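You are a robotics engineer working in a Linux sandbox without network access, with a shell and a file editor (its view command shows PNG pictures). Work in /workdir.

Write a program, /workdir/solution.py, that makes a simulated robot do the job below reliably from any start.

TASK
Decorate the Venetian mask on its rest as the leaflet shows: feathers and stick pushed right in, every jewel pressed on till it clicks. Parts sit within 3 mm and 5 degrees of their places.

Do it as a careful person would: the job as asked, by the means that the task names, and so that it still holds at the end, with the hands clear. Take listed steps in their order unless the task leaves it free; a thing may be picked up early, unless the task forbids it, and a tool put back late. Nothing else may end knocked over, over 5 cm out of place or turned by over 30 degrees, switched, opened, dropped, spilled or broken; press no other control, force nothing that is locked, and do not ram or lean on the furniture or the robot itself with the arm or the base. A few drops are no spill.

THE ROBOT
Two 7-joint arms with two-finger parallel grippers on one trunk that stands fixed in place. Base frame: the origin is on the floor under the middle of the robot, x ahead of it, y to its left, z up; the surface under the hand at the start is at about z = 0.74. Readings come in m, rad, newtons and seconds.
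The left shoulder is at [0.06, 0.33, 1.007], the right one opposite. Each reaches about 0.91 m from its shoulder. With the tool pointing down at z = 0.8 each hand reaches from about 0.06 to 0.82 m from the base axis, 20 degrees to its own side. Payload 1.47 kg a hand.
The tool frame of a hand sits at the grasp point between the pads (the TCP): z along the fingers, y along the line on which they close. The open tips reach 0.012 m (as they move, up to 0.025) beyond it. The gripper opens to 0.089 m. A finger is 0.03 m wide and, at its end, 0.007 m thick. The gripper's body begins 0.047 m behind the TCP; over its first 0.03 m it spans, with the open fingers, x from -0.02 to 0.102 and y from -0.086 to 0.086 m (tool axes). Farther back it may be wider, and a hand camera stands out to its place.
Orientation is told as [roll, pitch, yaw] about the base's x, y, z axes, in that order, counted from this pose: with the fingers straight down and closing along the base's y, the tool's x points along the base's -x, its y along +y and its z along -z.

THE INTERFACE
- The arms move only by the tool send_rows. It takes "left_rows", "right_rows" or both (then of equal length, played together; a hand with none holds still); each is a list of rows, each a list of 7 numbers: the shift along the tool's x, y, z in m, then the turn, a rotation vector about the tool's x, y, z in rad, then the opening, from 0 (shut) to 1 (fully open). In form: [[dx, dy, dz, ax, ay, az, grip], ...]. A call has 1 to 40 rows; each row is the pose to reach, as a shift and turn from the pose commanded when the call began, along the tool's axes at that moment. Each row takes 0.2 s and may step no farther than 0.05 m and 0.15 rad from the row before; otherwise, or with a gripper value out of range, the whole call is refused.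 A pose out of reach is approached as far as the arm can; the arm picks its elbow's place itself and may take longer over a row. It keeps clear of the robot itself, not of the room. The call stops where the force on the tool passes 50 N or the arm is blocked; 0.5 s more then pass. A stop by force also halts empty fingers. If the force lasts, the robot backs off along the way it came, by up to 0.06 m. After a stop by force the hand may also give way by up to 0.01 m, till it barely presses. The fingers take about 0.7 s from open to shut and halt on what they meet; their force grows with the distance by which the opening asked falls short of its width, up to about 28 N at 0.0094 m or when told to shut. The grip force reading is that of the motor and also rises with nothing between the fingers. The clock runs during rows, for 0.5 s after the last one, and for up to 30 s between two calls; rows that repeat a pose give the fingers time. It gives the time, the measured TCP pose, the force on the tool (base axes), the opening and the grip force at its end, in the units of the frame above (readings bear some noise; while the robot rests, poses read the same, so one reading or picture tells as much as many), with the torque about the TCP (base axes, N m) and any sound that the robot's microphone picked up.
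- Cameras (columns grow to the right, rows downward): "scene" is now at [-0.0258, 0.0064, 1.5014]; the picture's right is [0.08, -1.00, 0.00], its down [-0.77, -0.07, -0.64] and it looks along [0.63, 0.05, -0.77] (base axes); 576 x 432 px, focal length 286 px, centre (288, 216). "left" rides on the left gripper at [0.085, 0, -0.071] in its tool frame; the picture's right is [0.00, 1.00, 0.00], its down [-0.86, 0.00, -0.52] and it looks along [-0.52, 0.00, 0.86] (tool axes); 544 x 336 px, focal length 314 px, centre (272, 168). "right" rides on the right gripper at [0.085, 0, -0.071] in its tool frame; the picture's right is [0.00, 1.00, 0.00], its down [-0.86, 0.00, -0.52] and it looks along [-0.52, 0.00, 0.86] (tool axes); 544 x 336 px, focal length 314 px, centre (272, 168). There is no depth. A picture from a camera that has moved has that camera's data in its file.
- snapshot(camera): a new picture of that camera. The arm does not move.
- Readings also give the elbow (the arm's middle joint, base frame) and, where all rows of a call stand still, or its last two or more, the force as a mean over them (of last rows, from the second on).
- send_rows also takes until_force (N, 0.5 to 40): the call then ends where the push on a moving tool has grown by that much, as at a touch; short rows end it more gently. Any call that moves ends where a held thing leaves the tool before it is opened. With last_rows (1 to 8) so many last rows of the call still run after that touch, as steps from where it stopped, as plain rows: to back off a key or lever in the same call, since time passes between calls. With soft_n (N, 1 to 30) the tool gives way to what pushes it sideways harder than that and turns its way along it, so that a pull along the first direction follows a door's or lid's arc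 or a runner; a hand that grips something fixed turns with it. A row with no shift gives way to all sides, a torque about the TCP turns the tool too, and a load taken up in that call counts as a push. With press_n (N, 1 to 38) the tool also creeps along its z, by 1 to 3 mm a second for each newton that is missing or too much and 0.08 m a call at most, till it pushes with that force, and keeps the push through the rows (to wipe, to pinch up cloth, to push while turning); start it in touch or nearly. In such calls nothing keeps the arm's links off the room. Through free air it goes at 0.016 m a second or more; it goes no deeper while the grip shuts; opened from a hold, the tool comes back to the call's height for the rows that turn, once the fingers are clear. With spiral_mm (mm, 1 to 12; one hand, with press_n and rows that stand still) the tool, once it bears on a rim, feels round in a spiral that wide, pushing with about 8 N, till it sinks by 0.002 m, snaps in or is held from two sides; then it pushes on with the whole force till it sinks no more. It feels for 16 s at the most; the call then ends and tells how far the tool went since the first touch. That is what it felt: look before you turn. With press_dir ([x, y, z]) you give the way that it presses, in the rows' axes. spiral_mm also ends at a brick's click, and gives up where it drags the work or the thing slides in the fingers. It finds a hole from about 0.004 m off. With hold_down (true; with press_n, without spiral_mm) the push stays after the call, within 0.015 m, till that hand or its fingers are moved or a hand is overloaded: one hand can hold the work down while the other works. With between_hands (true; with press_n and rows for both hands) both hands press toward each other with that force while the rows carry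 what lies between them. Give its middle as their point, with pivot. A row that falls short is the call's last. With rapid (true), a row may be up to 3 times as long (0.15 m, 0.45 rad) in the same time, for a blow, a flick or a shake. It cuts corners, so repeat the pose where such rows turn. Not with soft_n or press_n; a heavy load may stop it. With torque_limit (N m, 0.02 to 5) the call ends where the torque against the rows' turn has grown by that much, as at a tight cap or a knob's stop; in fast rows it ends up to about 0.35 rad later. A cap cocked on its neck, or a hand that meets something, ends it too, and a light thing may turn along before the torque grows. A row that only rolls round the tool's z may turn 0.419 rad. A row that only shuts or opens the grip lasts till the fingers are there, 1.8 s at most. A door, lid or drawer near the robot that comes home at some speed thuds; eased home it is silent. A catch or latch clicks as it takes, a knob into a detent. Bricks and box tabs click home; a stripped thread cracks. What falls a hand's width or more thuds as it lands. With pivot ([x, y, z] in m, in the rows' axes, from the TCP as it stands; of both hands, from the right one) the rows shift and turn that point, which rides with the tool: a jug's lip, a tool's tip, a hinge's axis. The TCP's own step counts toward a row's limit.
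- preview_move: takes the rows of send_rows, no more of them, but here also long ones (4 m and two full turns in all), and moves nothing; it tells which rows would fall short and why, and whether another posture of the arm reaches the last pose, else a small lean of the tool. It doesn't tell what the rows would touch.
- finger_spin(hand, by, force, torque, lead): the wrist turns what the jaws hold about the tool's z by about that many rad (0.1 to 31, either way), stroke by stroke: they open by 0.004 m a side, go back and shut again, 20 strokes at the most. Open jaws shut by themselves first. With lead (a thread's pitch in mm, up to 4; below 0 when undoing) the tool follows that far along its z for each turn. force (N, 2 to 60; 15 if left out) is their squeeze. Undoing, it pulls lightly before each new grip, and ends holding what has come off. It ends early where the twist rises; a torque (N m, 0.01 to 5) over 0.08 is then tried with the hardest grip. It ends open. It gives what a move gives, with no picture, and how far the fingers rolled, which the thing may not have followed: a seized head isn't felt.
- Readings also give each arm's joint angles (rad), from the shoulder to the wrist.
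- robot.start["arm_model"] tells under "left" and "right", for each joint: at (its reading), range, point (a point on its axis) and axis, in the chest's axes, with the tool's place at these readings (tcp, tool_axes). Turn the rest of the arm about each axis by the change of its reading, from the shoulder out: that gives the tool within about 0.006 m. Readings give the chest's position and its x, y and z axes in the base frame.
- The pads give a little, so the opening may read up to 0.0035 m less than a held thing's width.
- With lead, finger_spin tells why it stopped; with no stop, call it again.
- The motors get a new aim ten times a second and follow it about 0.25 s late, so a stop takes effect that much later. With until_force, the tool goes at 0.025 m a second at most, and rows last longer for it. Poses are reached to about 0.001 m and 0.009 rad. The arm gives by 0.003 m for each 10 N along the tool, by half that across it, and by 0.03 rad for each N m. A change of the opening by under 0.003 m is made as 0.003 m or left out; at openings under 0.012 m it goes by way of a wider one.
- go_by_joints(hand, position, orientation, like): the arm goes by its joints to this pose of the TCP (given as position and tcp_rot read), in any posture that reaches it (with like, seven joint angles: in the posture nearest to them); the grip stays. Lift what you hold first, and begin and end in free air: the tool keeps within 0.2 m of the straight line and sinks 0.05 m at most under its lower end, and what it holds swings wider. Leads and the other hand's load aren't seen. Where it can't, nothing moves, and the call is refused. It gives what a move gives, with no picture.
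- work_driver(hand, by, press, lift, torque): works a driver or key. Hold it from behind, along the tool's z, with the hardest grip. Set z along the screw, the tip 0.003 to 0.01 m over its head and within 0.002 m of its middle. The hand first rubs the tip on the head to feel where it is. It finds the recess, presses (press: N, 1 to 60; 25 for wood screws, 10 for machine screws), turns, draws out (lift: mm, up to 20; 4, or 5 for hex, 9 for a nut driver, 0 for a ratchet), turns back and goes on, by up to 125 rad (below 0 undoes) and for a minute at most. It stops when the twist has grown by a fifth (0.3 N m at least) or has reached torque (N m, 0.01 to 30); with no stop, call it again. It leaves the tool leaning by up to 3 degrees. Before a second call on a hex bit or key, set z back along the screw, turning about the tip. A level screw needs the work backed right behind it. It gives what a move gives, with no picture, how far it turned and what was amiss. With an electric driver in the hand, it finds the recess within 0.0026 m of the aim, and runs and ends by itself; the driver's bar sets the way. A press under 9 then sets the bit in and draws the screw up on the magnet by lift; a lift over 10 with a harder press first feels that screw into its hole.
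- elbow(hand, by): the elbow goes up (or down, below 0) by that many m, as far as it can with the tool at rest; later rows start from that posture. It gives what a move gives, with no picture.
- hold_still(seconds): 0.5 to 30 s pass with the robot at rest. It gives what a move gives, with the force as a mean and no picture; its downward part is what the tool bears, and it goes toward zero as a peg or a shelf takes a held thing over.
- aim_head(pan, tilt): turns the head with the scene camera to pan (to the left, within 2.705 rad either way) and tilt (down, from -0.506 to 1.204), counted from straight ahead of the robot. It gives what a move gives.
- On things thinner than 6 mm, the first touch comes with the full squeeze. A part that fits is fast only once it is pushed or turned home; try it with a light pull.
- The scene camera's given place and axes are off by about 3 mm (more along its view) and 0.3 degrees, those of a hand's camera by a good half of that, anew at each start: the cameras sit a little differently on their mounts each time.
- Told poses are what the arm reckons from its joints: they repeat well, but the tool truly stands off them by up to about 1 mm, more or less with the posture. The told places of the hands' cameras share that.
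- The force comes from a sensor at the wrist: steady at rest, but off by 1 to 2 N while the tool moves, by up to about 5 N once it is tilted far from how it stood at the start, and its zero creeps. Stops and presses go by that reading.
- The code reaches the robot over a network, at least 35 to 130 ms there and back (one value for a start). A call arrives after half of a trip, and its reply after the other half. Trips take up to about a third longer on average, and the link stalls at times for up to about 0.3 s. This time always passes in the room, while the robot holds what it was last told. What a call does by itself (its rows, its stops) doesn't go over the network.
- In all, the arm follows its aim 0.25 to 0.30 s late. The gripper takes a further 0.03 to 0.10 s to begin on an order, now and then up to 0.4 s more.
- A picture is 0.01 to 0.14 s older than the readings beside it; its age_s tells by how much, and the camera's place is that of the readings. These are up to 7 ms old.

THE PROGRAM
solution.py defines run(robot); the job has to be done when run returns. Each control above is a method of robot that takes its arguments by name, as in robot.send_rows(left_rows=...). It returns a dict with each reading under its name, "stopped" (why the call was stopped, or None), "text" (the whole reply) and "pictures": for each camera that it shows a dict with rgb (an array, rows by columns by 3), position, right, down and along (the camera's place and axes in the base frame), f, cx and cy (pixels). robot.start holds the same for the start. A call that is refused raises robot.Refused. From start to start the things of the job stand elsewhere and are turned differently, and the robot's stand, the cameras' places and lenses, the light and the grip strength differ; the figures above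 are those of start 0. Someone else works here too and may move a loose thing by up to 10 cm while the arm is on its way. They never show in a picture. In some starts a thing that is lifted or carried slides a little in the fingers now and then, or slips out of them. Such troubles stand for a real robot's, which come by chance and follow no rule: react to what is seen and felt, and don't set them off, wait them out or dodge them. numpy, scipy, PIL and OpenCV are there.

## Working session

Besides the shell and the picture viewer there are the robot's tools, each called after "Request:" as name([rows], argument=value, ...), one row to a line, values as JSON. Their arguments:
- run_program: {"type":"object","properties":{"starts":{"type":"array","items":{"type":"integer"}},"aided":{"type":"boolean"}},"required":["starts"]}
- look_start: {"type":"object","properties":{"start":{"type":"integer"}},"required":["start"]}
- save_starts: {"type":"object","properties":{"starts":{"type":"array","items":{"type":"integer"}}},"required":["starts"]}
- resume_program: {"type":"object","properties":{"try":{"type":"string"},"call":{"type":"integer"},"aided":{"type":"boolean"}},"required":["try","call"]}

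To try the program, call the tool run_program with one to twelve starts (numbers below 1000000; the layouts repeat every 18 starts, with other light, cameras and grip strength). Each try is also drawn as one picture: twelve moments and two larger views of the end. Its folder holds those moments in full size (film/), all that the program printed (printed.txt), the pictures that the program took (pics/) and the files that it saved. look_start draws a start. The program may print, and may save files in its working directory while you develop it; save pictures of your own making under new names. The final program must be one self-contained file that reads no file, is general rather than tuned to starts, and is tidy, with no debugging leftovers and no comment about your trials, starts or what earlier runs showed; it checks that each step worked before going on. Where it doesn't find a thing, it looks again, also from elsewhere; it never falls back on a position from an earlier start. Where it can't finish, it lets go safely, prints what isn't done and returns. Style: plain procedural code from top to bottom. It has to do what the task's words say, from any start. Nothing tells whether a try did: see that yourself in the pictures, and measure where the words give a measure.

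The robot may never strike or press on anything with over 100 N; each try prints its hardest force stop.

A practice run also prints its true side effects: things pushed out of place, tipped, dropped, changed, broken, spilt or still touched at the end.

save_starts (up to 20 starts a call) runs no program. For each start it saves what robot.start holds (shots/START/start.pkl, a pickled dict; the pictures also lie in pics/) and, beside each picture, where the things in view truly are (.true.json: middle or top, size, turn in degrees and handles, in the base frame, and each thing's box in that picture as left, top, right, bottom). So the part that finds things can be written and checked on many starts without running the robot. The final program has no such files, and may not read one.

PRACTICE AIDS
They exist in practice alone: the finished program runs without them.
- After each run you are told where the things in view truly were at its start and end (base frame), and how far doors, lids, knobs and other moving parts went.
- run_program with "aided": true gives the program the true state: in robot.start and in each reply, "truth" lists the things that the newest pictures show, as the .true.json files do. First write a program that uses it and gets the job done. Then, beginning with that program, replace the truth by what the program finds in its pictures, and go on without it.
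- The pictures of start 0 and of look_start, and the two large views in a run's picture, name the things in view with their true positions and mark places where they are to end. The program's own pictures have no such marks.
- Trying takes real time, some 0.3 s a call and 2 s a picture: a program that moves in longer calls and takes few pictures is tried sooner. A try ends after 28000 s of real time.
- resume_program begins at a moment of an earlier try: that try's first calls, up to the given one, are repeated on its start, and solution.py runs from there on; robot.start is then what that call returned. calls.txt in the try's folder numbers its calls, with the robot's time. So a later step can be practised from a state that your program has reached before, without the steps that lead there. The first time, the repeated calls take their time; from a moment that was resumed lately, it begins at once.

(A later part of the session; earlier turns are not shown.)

```bash
cd /workdir; ls; ls dev | head -200; wc -l solution.py dev/p*.py
```

```text
dev
pics
runs
shots
solution.py
start0
a1.py
a10.py
a11.py
a12.py
a2.py
a3.py
a4.py
a5.py
a6.py
a7.py
a8.py
a9.py
b1.py
b2.py
b3.py
b4.py
b5.py
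b6.py
b7.py
b8.py
b9.py
bak10
bak11
bak12
bak13
bak14
bak5
bak6
bak7
bak8
bak9
c0.py
c1.py
c20.py
c21.py
c22.py
c23.py
c24.py
c25.py
c26.py
c27.py
c28.py
c29.py
c30.py
c31.py
c32.py
c33.py
c34.py
c35.py
c36.py
c37.py
c38.py
c39.py
c40.py
c41.py
c42.py
c43.py
c44.py
c45.py
c46.py
c47.py
c48.py
c49.py
c50.py
c51.py
c52.py
c53.py
c54.py
c55.py
c56.py
c57.py
c58.py
c59.py
c60.py
c61.py
c62.py
c63.py
c64.py
c65.py
c66.py
c67.py
c68.py
c70.py
c71.py
c72.py
c73.py
c74.py
c75.py
c76.py
c77.py
c78.py
c79.py
c80.py
c81.py
c82.py
c83.py
c84.py
c85.py
c86.py
cal0.pkl
cal7.pkl
dbg.py
e1.py
e10.py
e11.py
e12.py
e13.py
e14.py
e15.py
e16.py
e17.py
e18.py
e2.py
e3.py
e4.py
e5.py
e6.py
e7.py
e8.py
e9.py
ed.py
fin.py
final_029.py
final_035.py
final_036.py
final_040.py
final_042.py
final_045.py
g1.py
jd.py
jlist.pkl
lib0.py
lint.py
maskortho.pkl
mk.sh
mont.py
off.py
ov.pkl
p1_kit.py
p2_motion.py
p3_vision.py
p4_jewelvision.py
p5_find.py
p6_parts.py
p7_jewels.py
p8_run.py
pv.sh
rs.py
st.py
sym.pkl
t1.py
t2.py
t3.py
t4.py
t5.py
t6.py
t7.py
t8.py
v0.py
x1.py
x2.py
x3.py
x4.py
x5.py
x6.py
x7.py
x8.py
y1.py
y2.py
  1739 solution.py
   181 dev/p1_kit.py
   203 dev/p2_motion.py
   217 dev/p3_vision.py
   273 dev/p4_jewelvision.py
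   190 dev/p5_find.py
   308 dev/p6_parts.py
   327 dev/p7_jewels.py
    44 dev/p8_run.py
  3482 total
```

```bash
cd /workdir/dev; cat p1_kit.py p2_motion.py
```

```text
"""Decorates the Venetian mask in the leaflet's order: stick and feathers, crown and brows,
frills and petal, then the jewels.

Every part is found by its colour and outline, first in the head camera and then in a hand
camera. The hand cameras are calibrated on the mask itself. Poses are 4 x 4 matrices in metres.
"""
from contextlib import suppress

import cv2
import numpy as np
from numpy.linalg import inv, norm
from scipy.spatial.transform import Rotation

MM = 0.001
DEG = np.pi / 180
UP = np.array([0.0, 0.0, 1.0])


class Trouble(Exception):
    """A step did not work out."""


class OutOfReach(Trouble):
    """An arm fell short of a pose."""


class NotFound(Trouble):
    """A thing is nowhere to be had in the work area."""


# ---------------------------------------------------------------- geometry

def pose(at=(0, 0, 0), yaw=0.0, pitch=0.0, roll=0.0):
    T = np.eye(4)
    T[:3, :3] = Rotation.from_euler('xyz', [roll, pitch, yaw]).as_matrix()
    T[:3, 3] = at
    return T


def twist(x):
    """The pose for a shift x[:3] and a rotation vector x[3:6]."""
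    T = np.eye(4)
    T[:3, :3] = cv2.Rodrigues(np.array(x[3:6], float))[0]
    T[:3, 3] = x[:3]
    return T


def untwist(T):
    return np.r_[T[:3, 3], Rotation.from_matrix(T[:3, :3]).as_rotvec()]


def shifted(T, by):
    T = T.copy()
    T[:3, 3] += by
    return T


def raised(T, by):
    return shifted(T, UP * by)


def apply(T, points):
    return np.asarray(points) @ T[:3, :3].T + T[:3, 3]


def unit(v):
    return v / (norm(v, axis=-1, keepdims=True) + 1e-12)


def wrap(angle):
    return (angle + np.pi) % (2 * np.pi) - np.pi


def yaw_of(T):
    return np.arctan2(T[1, 0], T[0, 0])


def tilt_of(T):
    return np.arccos(np.clip(T[2, 2], -1, 1))


def ramp(x, zero, one):
    return np.clip((x - zero) / (one - zero), 0, 1)


def outline(text, mirror=False):
    """A polygon from 'x,y' pairs in mm; with mirror, the text gives its left half."""
    points = np.array([pair.split(',') for pair in text.split()], float) * MM
    return np.vstack([points, points[-2:0:-1] * [1, -1]]) if mirror else points


def circle(centre, radius, count=12):
    angle = np.arange(count) * 2 * np.pi / count
    return np.asarray(centre) + radius * np.c_[np.cos(angle), np.sin(angle)]


# ---------------------------------------------------------------- the kit
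# The mask's frame lies in the middle of its top face: x toward the feathers, y to the left.

BOARD_Z, TABLE_Z = -26 * MM, -37 * MM
BOARD = outline('-189,-420 151,-420 151,420 -189,420')
CARD = 4 * MM

RIM = """56.6,0 56.6,4 61.6,4 61,14.1 60.3,18.4 57.4,28.2 53.7,36.8 51.7,39.8 46.8,36.5 42.4,43
    47.4,46.4 40.2,54.9 32.4,61.9 30.4,65 29.5,67.3 29.1,71.2 29,86.3 28.1,91.8 25.4,103 22.8,110.4
    19.3,118.2 12.8,130.1 -3.3,122 -9.6,119.1 -14.7,117.4 -26.6,114 -33.2,111.3 """
FACE = outline(RIM + """-30.7,106.7 -36.2,103.2 -42,98.6 -48,92.4 -51.6,86 -56.8,74.4 -60,63.1
    -60.3,55.8 -57.3,40.4 -56.2,29.7 -56.3,22.2 -57.6,15.6 -59.5,10.7 -62.4,5 -66.2,0""", True)
MASK = outline(RIM + """-45.2,102.8 -53.7,93.5 -61.2,77.4 -65.6,59 -61.4,23.5 -66.3,8.7
    -73.8,0""", True)
EYE = outline("""-14.3,89.6 -12.5,73.4 -12.5,67.1 -14.1,53.8 -15.3,48 -18.6,38 -22.7,30.7 -25.9,26.7
    -30.6,22.4 -39.1,17.4 -42,26.6 -43,31.8 -43.1,41.6 -41.4,52.3 -38.1,61.8 -32.5,71.7 -29.3,76.1
    -24.4,81.6""")
CROWN = outline("""101.7,0 96.4,4.5 88.1,10.7 83.3,13.9 80.3,15.2 77.7,16 69.6,16.4 73.1,20.9
    75.2,24.6 78.7,33.9 68.5,36.1 65.3,36.1 58.9,34.8 62.4,40.5 63.7,44.1 65.6,51.8 58.2,53.2
    55.2,53.3 45.9,51.1 50.2,59.1 53.7,69.8 46.7,69 43,68 34.8,64.6 27.5,50.2 23.4,42.8 17.9,33.6
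    13.9,28.2 9.6,23.1 0.6,14.2 -7.3,7.7 -17.3,0""", True)
PETAL = outline("""68.2,0 57,10 49.3,16.3 45.9,18.5 41.6,20.4 35.5,22.2 31,23 25.7,23.1 19.3,21.8
    15.8,20.5 9.5,17.2 -2.1,9.6 -13.4,0""", True)
BROW = outline("""37.7,125.8 35,124.4 31.9,122.1 29.2,119.3 24.9,113.7 21.6,122.5 19.4,126.5
    14,133.6 12.4,123 11.7,115.1 11.5,91.9 10.1,74.9 7.3,59.2 3.4,46.8 -0.5,38.3 -7,28.4 -14.2,20.7
    -19.2,15.8 -27.5,9.4 -40,1.4 -38,0.9 -18.2,0.9 -0.1,14.9 4.3,19.2 12.5,28.1 18.4,36.3 24.8,47.4
    32,62.1 40.8,77.2 35.6,76.4 31.8,74.4 41.5,92.8 43,97.2 45.8,108.7 39.9,106.6 37.6,105.4
    32.1,101 35.2,108.7 36.4,113.7""")
FRILL = outline("""-16.9,131.2 -24,124.4 -26,121.6 -28.2,115.5 -31.3,120 -36,124.4 -44.2,128.1
    -46.2,118.2 -46.4,113.5 -45.7,107.4 -50.8,109.4 -54.9,110.1 -61,109.6 -65.1,108.6 -62.4,98.6
    -58.5,91.2 -64.1,89.7 -66.4,88.3 -72.1,83 -65,74.6 -61.1,71.9 -53.2,68 -44.7,77.9 -37.5,85.8
    -30,92.7 -24.1,97 -11.2,104 -10.7,112.4 -11.1,118 -12.3,121.8""")

# A feather's or the stick's frame lies in the end that goes in, with x along it.
QUILL = outline('1.2,4 45,4 45,-4 1.2,-4')
VANE = outline("""44,0 44,1.5 50,4.8 56,7.4 64,10 74,12.4 85,13.9 96,14.5 106,14.3 116,13.3 126,11.2
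    134,8.6 140,5.8 143.8,2.9 145.2,0""", True)
FERRULE = outline('0.5,4.5 26,4.5 26,-4.5 0.5,-4.5')
SHAFT = outline('26,4.5 135.5,4.5 135.5,-4.5 26,-4.5')
BALL = circle((145 * MM, 0), np.array([10, 7]) * MM)  # As it looks from over the shaft.

# The tops of the pegs.
PEGS = {name: np.array(top) * MM for name, top in {
    'upper middle': (46.8, 0, 14), 'lower middle': (18.8, 0, 14),
    'left crown': (36.8, 38, 10), 'right crown': (36.8, -38, 10),
    'left inner brow': (10.8, 42, 10), 'right inner brow': (10.8, -42, 10),
    'left outer brow': (22.8, 91, 10), 'right outer brow': (22.8, -91, 10),
    'left cheek': (-38.2, 98, 10), 'right cheek': (-38.2, -98, 10),
    'left short': (-52.2, 82, 6), 'right short': (-52.2, -82, 6)}.items()}

# The middle of each socket's mouth, with x pointing out of it.
SOCKETS = {
    'purple feather': pose(np.array([58.8, 49.25, -11.1]) * MM, 33.75 * DEG),
    'orange feather': pose(np.array([73.8, 0, -11.1]) * MM, 0),
    'teal feather': pose(np.array([58.8, -49.25, -11.1]) * MM, -33.75 * DEG),
    'stick': pose(np.array([-58.0, -104.7, -11.6]) * MM, -147.9 * DEG)}

# Flat parts, drawn where they belong: colour, outline, pegs, layer, and the grip (x, y, heading,
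# width). The grips put one pad along an edge and the other on a point opposite its middle.
FLATS = {
    'crown': ('purple', CROWN, ['upper middle', 'lower middle', 'left crown', 'right crown'], 1,
              (57, 49.5, 62, 53.8)),
    'left brow': ('yellow', BROW, ['left inner brow', 'left outer brow'], 1, (28.6, 105, 89.5, 34)),
    'right brow': ('yellow', BROW * [1, -1], ['right inner brow', 'right outer brow'], 1,
                   (28.6, -105, -89.5, 34)),
    'left frill': ('pink', FRILL, ['left cheek', 'left short'], 1, (-51.9, 96.3, 46.5, 36.3)),
    'right frill': ('pink', FRILL * [1, -1], ['right cheek', 'right short'], 1,
                    (-51.9, -96.3, -46.5, 36.3)),
    'petal': ('pink', PETAL, ['upper middle', 'lower middle'], 2, (28.3, 0, 180, 46.2))}

# What the cameras look for: layers of (colour, height, thickness, outline, holes).
SHAPES = {'mask': [('white', 0, 0, FACE, [EYE, EYE * [1, -1]])],
          'stick': [('purple', 0, 0, SHAFT, []), ('quill', 1.5 * MM, 3 * MM, FERRULE, []),
                    ('quill', 0, 0, BALL, [])]}
SHAPES.update({name: [(colour, 0, CARD, edge, [circle(PEGS[peg][:2], 2.4 * MM) for peg in pegs])]
               for name, (colour, edge, pegs, _, _) in FLATS.items()})
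SHAPES.update({colour + ' feather': [(colour, 0, 0, VANE, []), ('quill', 4 * MM, 8 * MM, QUILL, [])]
               for colour in ('purple', 'orange', 'teal')})

# The jewel for each peg, and the heading at which the fingers have room there.
JEWELS = {'upper middle': ('pearl', 180), 'lower middle': ('red', 180),
          'right crown': ('green', -90), 'left crown': ('green', 90),
          'right outer brow': ('blue', -120), 'right inner brow': ('blue', -135),
          'left inner brow': ('blue', 135), 'left outer brow': ('blue', 120),
          'right cheek': ('teal', -90), 'left cheek': ('teal', 90)}


# ---------------------------------------------------------------- the arms

DOWN = np.diag([-1.0, 1.0, -1.0, 1.0])
SIDE = {'left': 1, 'right': -1}
OTHER = {'left': 'right', 'right': 'left'}
WIDE = 88.8 * MM
MOUNT = pose((0.085, 0, -0.071), 90 * DEG, 0, -0.5434)
EASY_POSTURE = [0.0, 0.3, 0.5, 1.9, -0.2, 1.1, 0.0]

state = {}
arms = {'left': {}, 'right': {}}


def tip_length(opening):
    """How far the fingertips, which swing on links, reach beyond the TCP."""
    return np.sqrt(0.055 ** 2 - (0.0355 - (WIDE - opening) / 2) ** 2) - 0.030


def tool(tips, heading, lean=0.0, opening=0.0):
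    """The tool's pose with its fingertips at a point. The camera looks along the heading,
    and a lean over 0 tips the wrist that way."""
    return pose(tips, heading, lean) @ DOWN @ pose((0, 0, -tip_length(opening)))


def angles(T):
    return Rotation.from_matrix((T @ DOWN)[:3, :3]).as_euler('xyz')


def from_shoulder(hand, point):
    """Level distance and bearing of a point from that arm's shoulder."""
    dx, dy = point[0] - 0.06, point[1] - 0.33 * SIDE[hand]
    return np.hypot(dx, dy), np.arctan2(dy, dx)


def wrist_room(hand, T):
    """How far the wrist stays from the end of its turn at this pose."""
    return abs(wrap(angles(T)[2] - from_shoulder(hand, T[:3, 3])[1]))


def read(reply):
    state['reply'] = reply
    if any(sound in str(reply.get('heard')) for sound in ('snap', 'click')):
        state['clicked'] = True
    for hand, arm in arms.items():
        roll, pitch, yaw = reply[hand + '_tcp_rot']
        arm['at'] = pose(reply[hand + '_position'] + arm['offset'], yaw, pitch, roll) @ DOWN
        arm['force'] = np.array(reply[hand + '_contact_force'])
        arm['opening'] = reply[hand + '_opening']
        arm['joints'] = np.array(reply[hand + '_joint angles'])


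def track_aim(hand, asked, stopped):
    """Rows count from the commanded pose, which is not told. It lies close to the measured pose,
    but for the way by which the arm gives under a load."""
    arm = arms[hand]
    load = max(0.0, norm(arm['force']) - 1)
    slack = 0.3 * MM if stopped else 0.6 * MM + 1.2 * MM * load
    gap = np.clip((asked[:3, 3] - arm['at'][:3, 3]) * (1 if load else 0.7), -slack, slack)
    turn = untwist(inv(arm['at']) @ asked)[3:]
    turn *= min(0.9, (0.005 + 0.002 * load) / (norm(turn) + 1e-9))
    arm['aim'] = shifted(arm['at'] @ twist(np.r_[0, 0, 0, turn]), gap)


def between(hand, A, B, yaw, step):
    """Poses from A to B, turning the way round that the wrist allows; also the yaw reached."""
    a, b = angles(A), angles(B)
    a[2] = yaw
    b[2] = yaw + wrap(b[2] - yaw)
    way = B[:3, 3] - A[:3, 3]
    middle = from_shoulder(hand, B[:3, 3])[1] + SIDE[hand] * np.pi
    if abs(b[2] - middle) > np.pi + (0.6 if abs(b[2] - a[2]) < 0.3 else 0.15):
        b[2] = middle + wrap(b[2] - middle)
    count = int(max(norm(way) / step, norm(b - a) / min(0.13, 12 * step))) + 1
    shares = np.arange(1, count + 1) / count
    return [pose(A[:3, 3] + way * s, *(a + (b - a) * s)[::-1]) @ DOWN for s in shares], b[2]


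def move(hand, *targets, opening=None, step=35 * MM, rest=0, **options):
    """Moves through the targets; tells whether a touch ended the move."""
    arm = arms[hand]
    if opening is not None:
        arm['grip'] = float(np.clip(opening / WIDE, 0, 1))
    poses, yaw = [], arm['yaw']
    for A, B in zip((arm['aim'],) + targets, targets or (arm['aim'],)):
        more, yaw = between(hand, A, B, yaw, step)
        poses += more
    poses += poses[-1:] * rest
    for first in range(0, len(poses), 40):
        part = poses[first:first + 40]
        rows = [untwist(inv(arm['aim']) @ T).tolist() + [arm['grip']] for T in part]
        reply = state['robot'].send_rows(**{hand + '_rows': rows}, **options)
        read(reply)
        track_aim(hand, part[-1], bool(reply['stopped']) or 'press_n' in options)
        note_yaw(hand)
        empty = 'left the tool' in str(reply['stopped']) or not holds(hand)
        if arm['taken'] is not None and empty:
            arm['taken'] = None
            raise Trouble('it slipped out of the fingers')
        if reply['stopped'] and options:
            return True
        if reply['stopped']:
            raise Trouble(reply['stopped'])
        off = untwist(inv(arm['at']) @ part[-1])
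        if not options and (norm(off[:3]) > 10 * MM or norm(off[3:]) > 0.06):
            arm['strained'] = True
            raise OutOfReach(f'the {hand} arm fell short')
    return False


def holds(hand):
    return arms[hand]['opening'] > arms[hand]['grip'] * WIDE + 1.5 * MM


def note_yaw(hand):
    """Keeps the tool's yaw unwrapped, going by the last joint."""
    arm = arms[hand]
    about = from_shoulder(hand, arm['at'][:3, 3])[1] + SIDE[hand] * (np.pi + arm['joints'][6])
    arm['yaw'] = about + wrap(angles(arm['aim'])[2] - about)


def set_grip(hand, opening):
    move(hand, opening=opening, rest=1)


def feel(hand, *targets, force=2.5, step=1.2 * MM):
    """Moves slowly; tells whether something was touched."""
    return move(hand, *targets, step=step, until_force=force)


def approach(hand, T, opening=None):
    """Moves through what should be free air, ready to stop."""
    if move(hand, T, opening=opening, step=5 * MM, rest=1, until_force=5):
        raise Trouble(f'the {hand} hand met something')


def above(T):
    return raised(T, max(0.0, state['safe z'] - T[2, 3]))


def travel(hand, T, opening=None):
    """Goes to a pose at a height that clears the mask. The hand turns well in front of the leaflet,
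    and carries things over the board rather than over the table's edge."""
    def within(P, least=-1.0, most=1.0):
        x = (inv(state['board']) @ P)[0, 3]
        return shifted(above(P), state['board'][:3, 0] * (np.clip(x, least, most) - x))

    park(OTHER[hand])
    state['hand'], now = hand, arms[hand]['aim']
    rise = state['safe z'] - now[2, 3]
    if rise > 2 * MM:
        halfway = raised(now, rise / 2)
        now = above(now) if arms[hand]['taken'] is None else within(now, least=-150 * MM)
        move(hand, halfway, now, step=12 * MM)
    turns = abs(wrap(angles(T)[2] - angles(now)[2])) > 20 * DEG or wrist_room(hand, T) < 30 * DEG
    way = [within(P, most=40 * MM) for P in (now, T) if turns]
    folded = arms[hand]['joints'][1] < 0 and arms[hand]['taken'] is None
    if turns and folded and wrist_room(hand, T) < 65 * DEG:
        # Turning far while the arm unfolds would swing its first joint to the end of its travel.
        way.insert(1, pose(way[1][:3, 3], from_shoulder(hand, T[:3, 3])[1] + np.pi) @ DOWN)
    move(hand, *way, above(T), opening=opening, rest=1)
    if T[2, 3] < state['safe z']:
        approach(hand, T)


def is_wound(hand):
    """Whether an arm's joints have drifted so far that it is inexact or cannot go on."""
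    return arms[hand]['strained'] or max(abs(arms[hand]['joints'][[0, 2, 4]])) > 2.1


def park(hand):
    """Takes a hand out of the way, and unwinds its arm there. It rises on a slant, since an arm
    that reaches far across may not be able to lift straight up."""
    arm = arms[hand]
    T = tool((0.30, 0.60 * SIDE[hand], 0.98), 110 * DEG * SIDE[hand])
    if norm(arm['at'][:3, 3] - T[:3, 3]) < 0.02:
        return
    now = above(arm['aim'])
    aside = shifted(now, 0.15 * (T - now)[:3, 3])
    with suppress(OutOfReach):
        move(hand, now, raised(aside, max(0.0, 0.90 - aside[2, 3])), T)
    if is_wound(hand):
        read(state['robot'].go_by_joints(hand=hand, position=(T[:3, 3] - arm['offset']).tolist(),
                                         orientation=angles(T).tolist(), like=EASY_POSTURE))
        arm.update(aim=arm['at'], strained=False)
        note_yaw(hand)
        if state['reply']['stopped']:
            raise Trouble(state['reply']['stopped'])


def begin(robot):
    state.clear()
    state.update({'robot': robot, 'safe z': 0.86, 'mask': pose((0.5, 0, 0.74 - TABLE_Z)),
                  'mask known': False, 'calibrated': False, 'work': list(SHAPES['mask']),
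                  'done': [], 'homes': {}, 'overviews': {}, 'on peg': None, 'clicked': False,
                  'gains': {camera: np.ones(3) for camera in ('scene', 'left', 'right')}})
    for arm in arms.values():
        arm.update(offset=np.zeros(3), grip=1.0, mount=MOUNT, taken=None, strained=False)
    read(robot.start)
    for hand, arm in arms.items():
        arm['aim'] = arm['at']
        note_yaw(hand)
```

```bash
cd /workdir/dev; cat p3_vision.py p5_find.py
```

```text
# ---------------------------------------------------------------- pictures

# Hue and its spread in degrees, and the saturation from which a colour counts.
COLOURS = {'red': (356, 9, 0.5), 'pink': (336, 11, 0.35), 'purple': (272, 22, 0.25),
           'blue': (227, 16, 0.4), 'teal': (183, 17, 0.35), 'green': (135, 22, 0.35),
           'yellow': (48, 9, 0.65), 'orange': (25, 9, 0.68),
           'gold': (41, 12, 0.65), 'quill': (43, 11, 0.62)}


def picture(camera):
    shot = state['robot'].snapshot(camera=camera)['pictures'][camera]
    view = {'camera': camera, 'f': shot['f'], 'middle': np.array([shot['cx'], shot['cy']]) - 0.5,
            'rgb': cv2.GaussianBlur(np.float32(shot['rgb'] * state['gains'][camera]), (0, 0), 0.6),
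            'clear': np.ones(shot['rgb'].shape[:2], np.float32)}
    if camera == 'scene':
        view['at'] = pose(shot['position'])
        view['at'][:3, :3] = np.c_[shot['right'], shot['down'], shot['along']]
        return view
    arm = arms[camera]
    view['tool'] = arm['at']
    view['at'] = arm['at'] @ arm['mount']
    half, tip = arm['opening'] / 2, tip_length(arm['opening'])
    for side in (1, -1):
        for thick, low, high in ((7, 0, 11), (12, 10, 28), (22, 27, 50)):
            cover(view, apply(arm['at'], [(x * MM, side * (half + y * MM), tip - z * MM)
                                          for x in (-16, 16) for y in (0, thick)
                                          for z in (low, high)]))
    return view


def project(view, points):
    seen = apply(inv(view['at']), points)
    return seen[..., :2] / np.maximum(seen[..., 2:], 0.01) * view['f'] + view['middle']


def onto(view, pixels, z):
    """Where the rays through pixels meet a level."""
    flat = (np.asarray(pixels) - view['middle']) / view['f']
    rays = np.insert(flat, 2, 1, axis=-1) @ view['at'][:3, :3].T
    return view['at'][:3, 3] + rays * (z - view['at'][2, 3]) / np.minimum(rays[..., 2:], -0.05)


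def sample(image, pixels):
    pixels = np.float32(np.clip(pixels, -9, 999))
    return cv2.remap(image, pixels[..., 0], pixels[..., 1], cv2.INTER_LINEAR)


def cover(view, points, convex=True):
    """Marks what lies behind these points as hidden."""
    corners = np.int32(np.round(project(view, points)))
    corners = cv2.convexHull(corners) if convex else corners
    cv2.fillPoly(view['clear'], [corners], 0)
    cv2.polylines(view['clear'], [corners], True, 0, 5)


def cover_part(view, shape, T):
    for _, top, thickness, edge, _ in shape:
        for z in (top, top - thickness):
            cover(view, apply(T, np.insert(edge, 2, z, axis=1)), False)


def likeness(view, colour):
    """How well each pixel fits a colour, from 0 to 1."""
    if colour in view:
        return view[colour]
    hue, saturation, value = cv2.split(cv2.cvtColor(view['rgb'], cv2.COLOR_RGB2HSV))
    if colour == 'white':
        bright = np.percentile(value, 80)
        fit = ramp(saturation, 0.28, 0.14) * ramp(value, 0.35 * bright, 0.6 * bright)
    else:
        middle, width, least = COLOURS[colour]
        fit = (ramp(abs((hue - middle + 180) % 360 - 180), 1.4 * width, 0.8 * width)
               * ramp(saturation, least - 0.09, least + 0.09) * ramp(value, 8, 20))
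    if colour == 'quill':  # Where it mirrors the lamp, it is pale yellow or white.
        pale = (ramp(abs(hue - 54), 14, 10) * ramp(saturation, 0.04, 0.1)
                + ramp(view['rgb'].min(2), 220, 235))
        fit = np.maximum(fit, np.minimum(pale, 1) * ramp(value / np.median(value), 1.2, 1.35))
    if colour == 'orange':  # Shadows on the board have the same hue.
        fit *= ramp(value / (cv2.dilate(value * fit, np.ones((25, 25))) + 1), 0.6, 0.75)
    view[colour] = np.float32(fit)
    return view[colour]


def plan_view(view, frame, extent, cell):
    """The pixels at which a level grid round a frame is seen; rows run along y, columns along x."""
    x, y = (np.arange(-int(half / cell), int(half / cell) + 1) * cell for half in extent)
    grid = np.dstack([*np.meshgrid(x, y), np.zeros((len(y), len(x)))])
    return apply(frame, grid), project(view, apply(frame, grid))


# ---------------------------------------------------------------- finding parts by their outlines

def middle_of(shape):
    points = np.vstack([layer[3] for layer in shape])
    middle = (points.min(0) + points.max(0)) / 2
    return np.r_[middle, 0], norm(points - middle, axis=1).max()


def search(view, shape, frame, extent, cell, yaws):
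    """Slides and turns a part's outline over a level area; gives the best score and pose."""
    middle, radius = middle_of(shape)
    half = int(radius / cell) + 5
    grid, pixels = plan_view(view, frame, np.add(extent, half * cell), cell)
    clear = sample(view['clear'], pixels)
    maps = [sample(likeness(view, layer[0]), pixels) * clear + 0.15 * (1 - clear)
            for layer in shape]
    best = -1, frame
    for yaw in yaws:
        place = pose(yaw=yaw) @ pose(-middle)
        stamps = np.zeros((len(maps), 2 * half + 1, 2 * half + 1), np.float32)
        for stamp, (_, _, _, edge, holes) in zip(stamps, shape):
            polygons = [apply(place, np.insert(p, 2, 0, 1))[:, :2] for p in [edge] + holes]
            cv2.fillPoly(stamp, [np.int32(p / cell + half + 0.5) for p in polygons], 1)
        whole = stamps.max(0)
        ring = cv2.dilate(whole, np.ones((9, 9))) - whole
        kernels = [stamp - 0.7 * ring * stamp.sum() / ring.sum() for stamp in stamps]
        scores = sum(cv2.matchTemplate(seen, kernel, cv2.TM_CCORR)
                     for seen, kernel in zip(maps, kernels)) / whole.sum()
        _, score, _, (column, row) = cv2.minMaxLoc(scores)
        if score > best[0]:
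            best = score, pose(grid[row + half, column + half], yaw_of(frame)) @ place
    return best


def edge_points(polygon, is_hole):
    """Points along a polygon, and normals that point away from the material."""
    ends = np.roll(polygon, -1, axis=0)
    lengths = np.r_[0, np.cumsum(norm(ends - polygon, axis=1))]
    steps = np.arange(0.6 * MM, lengths[-1], min(1.5 * MM, lengths[-1] / 24))
    side = np.searchsorted(lengths, steps) - 1
    along = unit(ends - polygon)[side]
    sign = np.sign(cv2.contourArea(np.float32(polygon), True)) * (-1 if is_hole else 1)
    return polygon[side] + along * (steps - lengths[side])[:, None], sign * along[:, ::-1] * [1, -1]


def match_edges(view, shape, T, reach):
    """Looks across a part's outline for its edge. Gives a row for each point in sight: its place
    on the part, the pixel found, the direction across the edge and a weight."""
    rows, sight = [], dict(view, clear=view['clear'].copy())
    across = np.arange(-reach - 2.5, reach + 2.6, 0.5)
    for layer in reversed(shape):
        colour, top, thickness, edge, holes = layer
        for polygon in [edge] + holes:
            points, out = edge_points(polygon, polygon is not edge)
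            points, out = np.insert(points, 2, top, axis=1), np.insert(out, 2, 0, axis=1)
            pixels, beside, foot = (project(view, apply(T, points + step))
                                    for step in (0, np.cross(UP, out) * 1e-4, -UP * thickness))
            normals = unit(beside - pixels)[:, ::-1] * [-1, 1]
            wall = np.sum((foot - pixels) * normals, axis=1)
            line = pixels[:, None] + normals[:, None] * across[:, None]
            like, rgb = sample(likeness(view, colour), line), sample(view['rgb'], line)
            change = norm(rgb[:, :-2] - rgb[:, 2:], axis=2)
            before, here, after = change[:, 3:-5], change[:, 4:-4], change[:, 5:-3]
            strength = (ramp(like[:, :-10] - like[:, 10:] * (wall < 1)[:, None], 0.1, 0.5)
                        * ramp(here, 2, 6) * (here >= before) * (here >= after))
            best = np.arange(len(points)), np.argmax(here * strength, axis=1)
            bend = np.minimum(before[best] - 2 * here[best] + after[best], -1e-3)
            fraction = np.clip((before[best] - after[best]) / bend / 4, -0.5, 0.5)
            offset = across[5:-5][best[1]] + fraction
            # Where the side wall shows, the edge found may be its top or its foot.
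            points[:, 2] -= thickness * ((wall > 0) & (offset > wall / 2))
            weight = strength[best] * np.where(wall < 1, 1, 0.4 if reach < 3 else 0.1)
            in_sight = sample(sight['clear'], line[:, abs(across) <= 2]).min(1) > 0.99
            found = pixels + normals * offset[:, None]
            rows.append(np.c_[points, found, normals, weight][in_sight])
        cover_part(sight, [layer], T)
    return np.vstack(rows)


def misfit(view, T, rows):
    return np.sum((project(view, apply(T, rows[:, :3])) - rows[:, 3:5]) * rows[:, 5:7], axis=1)


def fit_outline(views, shape, T, spread, reaches=(8, 4, 2), mount_spread=None):
    """Refines a part's pose on its edges; spread tells how far off its x, y, z and turns may be.
    With mount_spread the camera's place on the hand is refined too. Gives the pose, and the
    share of the outline in sight that fits."""
    middle = pose(middle_of(shape)[0])
    scale = np.r_[0.3, spread, [] if mount_spread is None else mount_spread]
    cameras = [view['at'] for view in views]

    def place(x):
        if mount_spread is not None:
            for view, camera in zip(views, cameras):
                view['at'] = camera @ twist((x * scale)[7:])
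        return T @ middle @ twist((x * scale)[1:7]) @ inv(middle)

    def errors(x):
        P, margin = place(x), x[0] * scale[0]
        return np.concatenate([misfit(v, P, rows) for v, rows in zip(views, matches)]) + margin

    x = np.zeros(len(scale))
    for reach in reaches:
        P = place(x)
        matches = [match_edges(view, shape, P, reach) for view in views]
        strength = np.concatenate([rows[:, 7] for rows in matches])
        for width in (reach / 1.5, reach / 3, reach / 4):
            error = errors(x)
            slopes = np.array([errors(x + d) - error for d in np.eye(len(x)) * 0.01]) / 0.01
            weighted = slopes * strength / (1 + (error / width) ** 2) ** 2
            x = x - np.linalg.solve(weighted @ slopes.T + np.eye(len(x)), weighted @ error + x)
    fits = np.sum((abs(errors(x)) < 0.6 * reaches[-1]) * (strength > 0.15))
    return place(x), fits / max(len(strength), 20)


def spread(level, height, tilt, turn):
    return np.array([level * MM, level * MM, height * MM, tilt * DEG, tilt * DEG, turn * DEG])


def balance_white(view, T):
    """Sets a camera's colour gains by the mask's white card."""
    spots = np.array([(x, y, 0) for x in range(-8, 30, 4) for y in range(-60, 61, 4)]) * MM
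    pixels = project(view, apply(T, spots))[None]
    white = np.median(sample(view['rgb'], pixels)[sample(view['clear'], pixels) > 0.99], axis=0)
    state['gains'][view['camera']] *= np.clip(white.mean() / white, 0.7, 1.4)


# ---------------------------------------------------------------- the mask and the work area

NEAREST, REACH = 0.16, 0.70

# Where the fingertips stand for the pictures of the work area, in the board's frame.
STANDS = [(85, 270, 190), (85, -270, 190), (70, 0, 190), (-125, 270, 120), (-125, 120, 120),
          (-125, -80, 120), (-125, -280, 120), (-10, 170, 150), (-10, -170, 150),
          (60, 430, 220), (60, -430, 220), (-90, 430, 220), (-90, -430, 220)]


def find_mask():
    for hand in arms:
        park(hand)
    for pan, tilt in ((0, 0.98), (0.4, 0.9), (-0.4, 0.9), (0, 0.7)):
        read(state['robot'].aim_head(pan=pan, tilt=tilt))
        view = picture('scene')
        score, M = search(view, state['work'], pose((0.5, 0, state['mask'][2, 3])), (0.25, 0.35),
                          4 * MM, np.arange(-90, 91, 6) * DEG)
        if score > (0.6 if len(state['work']) == 1 else 0.4):
            M = fit_outline([view], state['work'], M, spread(10, 0.01, 0.01, 5), (3, 2))[0]
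            state['mask'] = state['board'] = M
            return
    raise NotFound('the mask is not in sight')


def calibrate(hand):
    """Fits a hand camera's mount and the mask's pose to pictures from all sides and one touch."""
    M, side, views = state['mask'], SIDE[hand], []
    for heading, x, y, z in ((250, 0, 0, 70), (270, 0, 0, 70), (180, 0, -45, 70), (180, 0, 45, 70),
                             (90, 0, 0, 70), (20, 20, 0, 35)):
        travel(hand, M @ tool(np.array([x, y * side, z]) * MM, heading * side * DEG), WIDE)
        views.append(picture(hand))
        if len(views) == 1:
            yaws = np.arange(-8, 9, 2) * DEG
            score, M = search(views[0], state['work'], M, (0.03, 0.03), 2 * MM, yaws)
            if score < 0.4:
                raise Trouble('the mask is not where it was seen')
            balance_white(views[0], M)
    bridge = M @ tool((-25 * MM, 0, 0), 20 * side * DEG)
    move(hand, raised(bridge, 25 * MM), opening=0, rest=4)
    approach(hand, raised(bridge, 8 * MM))
    if not feel(hand, raised(bridge, -12 * MM), step=MM):
        raise Trouble('the mask was not felt')
    M = raised(M, arms[hand]['at'][2, 3] - bridge[2, 3])
    M, share = fit_outline(views[1:], state['work'], M, spread(5, 0.1, 0.1, 2), (12, 8, 4, 2, 2),
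                           spread(3, 3, 0.3, 0.3))
    if share < 0.75:
        raise Trouble('the pictures of the mask do not agree')
    arms[hand]['mount'] = inv(views[1]['tool']) @ views[1]['at']
    state['mask'] = state['board'] = pose(M[:3, 3], yaw_of(M))
    state['safe z'] = M[2, 3] + 58 * MM
    return M


def prepare():
    """Finds the mask. The first time, it also makes both hands agree on where it is."""
    find_mask()
    if state['calibrated']:
        hand = hand_for(state['mask'][:3, 3], reach=0)
        travel(hand, state['mask'] @ tool((0, 0, 90 * MM), np.pi), WIDE)
        state['board'] = follow_mask(picture(hand), ((6, (16, 8, 4, 2)),))
    else:
        by_left, by_right = calibrate('left'), calibrate('right')
        yaw = (yaw_of(by_left) + yaw_of(by_right)) / 2
        state['mask'] = state['board'] = pose(by_right[:3, 3], yaw)
        gap, left = (by_right - by_left)[:3, 3], arms['left']
        left['offset'] = left['offset'] + gap
        left['at'], left['aim'] = shifted(left['at'], gap), shifted(left['aim'], gap)
    state.update({'calibrated': True, 'mask known': True})


def follow_mask(view, tries=((1, (4, 2, 2)), (6, (16, 8, 4, 2)), (1, (8, 6)))):
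    """Brings the mask's pose up to date. It has some play on its rest, the board is loose, and the
    flat parts have play on their pegs."""
    for play, reaches in tries:
        loose = spread(play, 0.01, 0.01, play / 3)
        M, share = fit_outline([view], state['work'], state['mask'], loose, reaches)
        if share > 0.6:
            state['mask'] = M
            return M
    state['mask known'] = False
    raise Trouble('the mask is not where it was')


def go_to_look(hand, T):
    if is_wound(hand):
        park(hand)
    travel(hand, T, WIDE)


def overview(stand, hand=None):
    T = state['board'] @ tool(np.array(stand) * MM, np.pi, 0, WIDE)
    hand = hand or hand_for(T[:3, 3], reach=0.62)
    go_to_look(hand, T)
    return picture(hand)


def overviews(guess):
    """Pictures of the work area: first those at hand, then new ones. These begin where the last
    attempt ended, or else near a guess in the board's frame."""
    yield from reversed(list(state['overviews'].values()))
    near = apply(inv(state['board']), state['ended at']) / MM if state['attempt'] else guess
    for stand in sorted(STANDS, key=lambda s: np.hypot(2 * (s[0] - 40 - near[0]), s[1] - near[1])):
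        state['overviews'].pop(stand, None)
        state['overviews'][stand] = overview(stand)
        yield state['overviews'][stand]


def room_on_board(view):
    """Gives a function that tells how far rows of points lie from all that is not smooth wood."""
    area = state['board'] @ pose((*BOARD.mean(0), BOARD_Z))
    pixels = plan_view(view, area, np.ptp(BOARD, axis=0) / 2, 2 * MM)[1]
    rgb = sample(cv2.blur(view['rgb'], (3, 3)), pixels)
    hue, saturation, value = cv2.split(cv2.cvtColor(rgb, cv2.COLOR_RGB2HSV))
    usual = cv2.medianBlur(np.uint8(np.clip(value, 0, 255)), 11)
    bare = ((abs(hue - 32) < 12) & (abs(saturation - 0.39) < 0.24)
            & (abs(value - usual) < 0.09 * usual + 2) & (sample(view['clear'], pixels) > 0.99))
    room = cv2.distanceTransform(np.pad(np.uint8(bare), 1), cv2.DIST_L2, 5) * 2 * MM

    def room_at(points):
        return sample(room, (apply(inv(state['board']), points)[..., :2] - BOARD[0]) / (2 * MM) + 1)

    return room_at


def forget(point, radius):
    """Blanks a place in the pictures at hand, since what they show there is out of date."""
    for view in state['overviews'].values():
        cover(view, np.insert(circle(point[:2], radius), 2, point[2], axis=1))


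def stretch(hand, point):
    """How far an arm reaches out to a point; one that is too near the shoulder, or close across the
    front of the trunk, counts as far."""
    far, bearing = from_shoulder(hand, point)
    if far > 0.45 and -SIDE[hand] * bearing > 70 * DEG:
        return max(far, REACH - 0.02)
    return REACH + NEAREST - far if far < NEAREST + 0.01 else far


def is_handy(hand, point):
    return stretch(hand, point) < REACH - 0.05


def hand_for(*points, reach=REACH):
    """The hand at work if it reaches the points, else the one that reaches them better."""
    far = {hand: max(stretch(hand, point) for point in points) for hand in arms}
    return state['hand'] if far[state['hand']] < reach else min(far, key=far.get)


def take(hand, G, width, room, squeeze, lift=MM):
    """Lowers the open fingers round a thing and shuts them on it; gives the tool's pose."""
    arm = arms[hand]
    opening = width + 2 * room
    approach(hand, raised(G, 16 * MM), opening)
    if feel(hand, G, step=1.6 * MM):
        if arm['at'][2, 3] > G[2, 3] + 3.5 * MM:
            raise Trouble('the fingers came down on something')
        move(hand, raised(arm['aim'], lift + tip_length(width) - tip_length(opening)))
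    set_grip(hand, width - squeeze)
    if abs(arm['opening'] - width) > 3 * MM:
        set_grip(hand, opening)
        raise Trouble('the grip missed')
    arm['taken'] = arm['at']
    return arm['at']


def release(hand, room, *way_out):
    """Opens the fingers by so much a side and lifts them clear."""
    arms[hand]['taken'] = None
    set_grip(hand, arms[hand]['opening'] + 2 * room)
    move(hand, *way_out or [above(arms[hand]['aim'])], step=8 * MM, rest=1)


def let_go():
    """Puts what a hand holds back where it was taken, lifts the hands and unwinds the arms."""
    for hand, arm in arms.items():
        with suppress(OutOfReach):
            if arm['taken'] is not None:
                T = arm['taken']
                if norm(arm['at'][:2, 3] - T[:2, 3]) > 3 * MM:
                    travel(hand, above(T))
                feel(hand, T, step=2 * MM)
                release(hand, 3 * MM)
            elif arm['at'][2, 3] < state['safe z'] - 2 * MM:
                move(hand, above(arm['aim']), step=8 * MM)
        if is_wound(hand) and arm['taken'] is None:
            park(hand)
```

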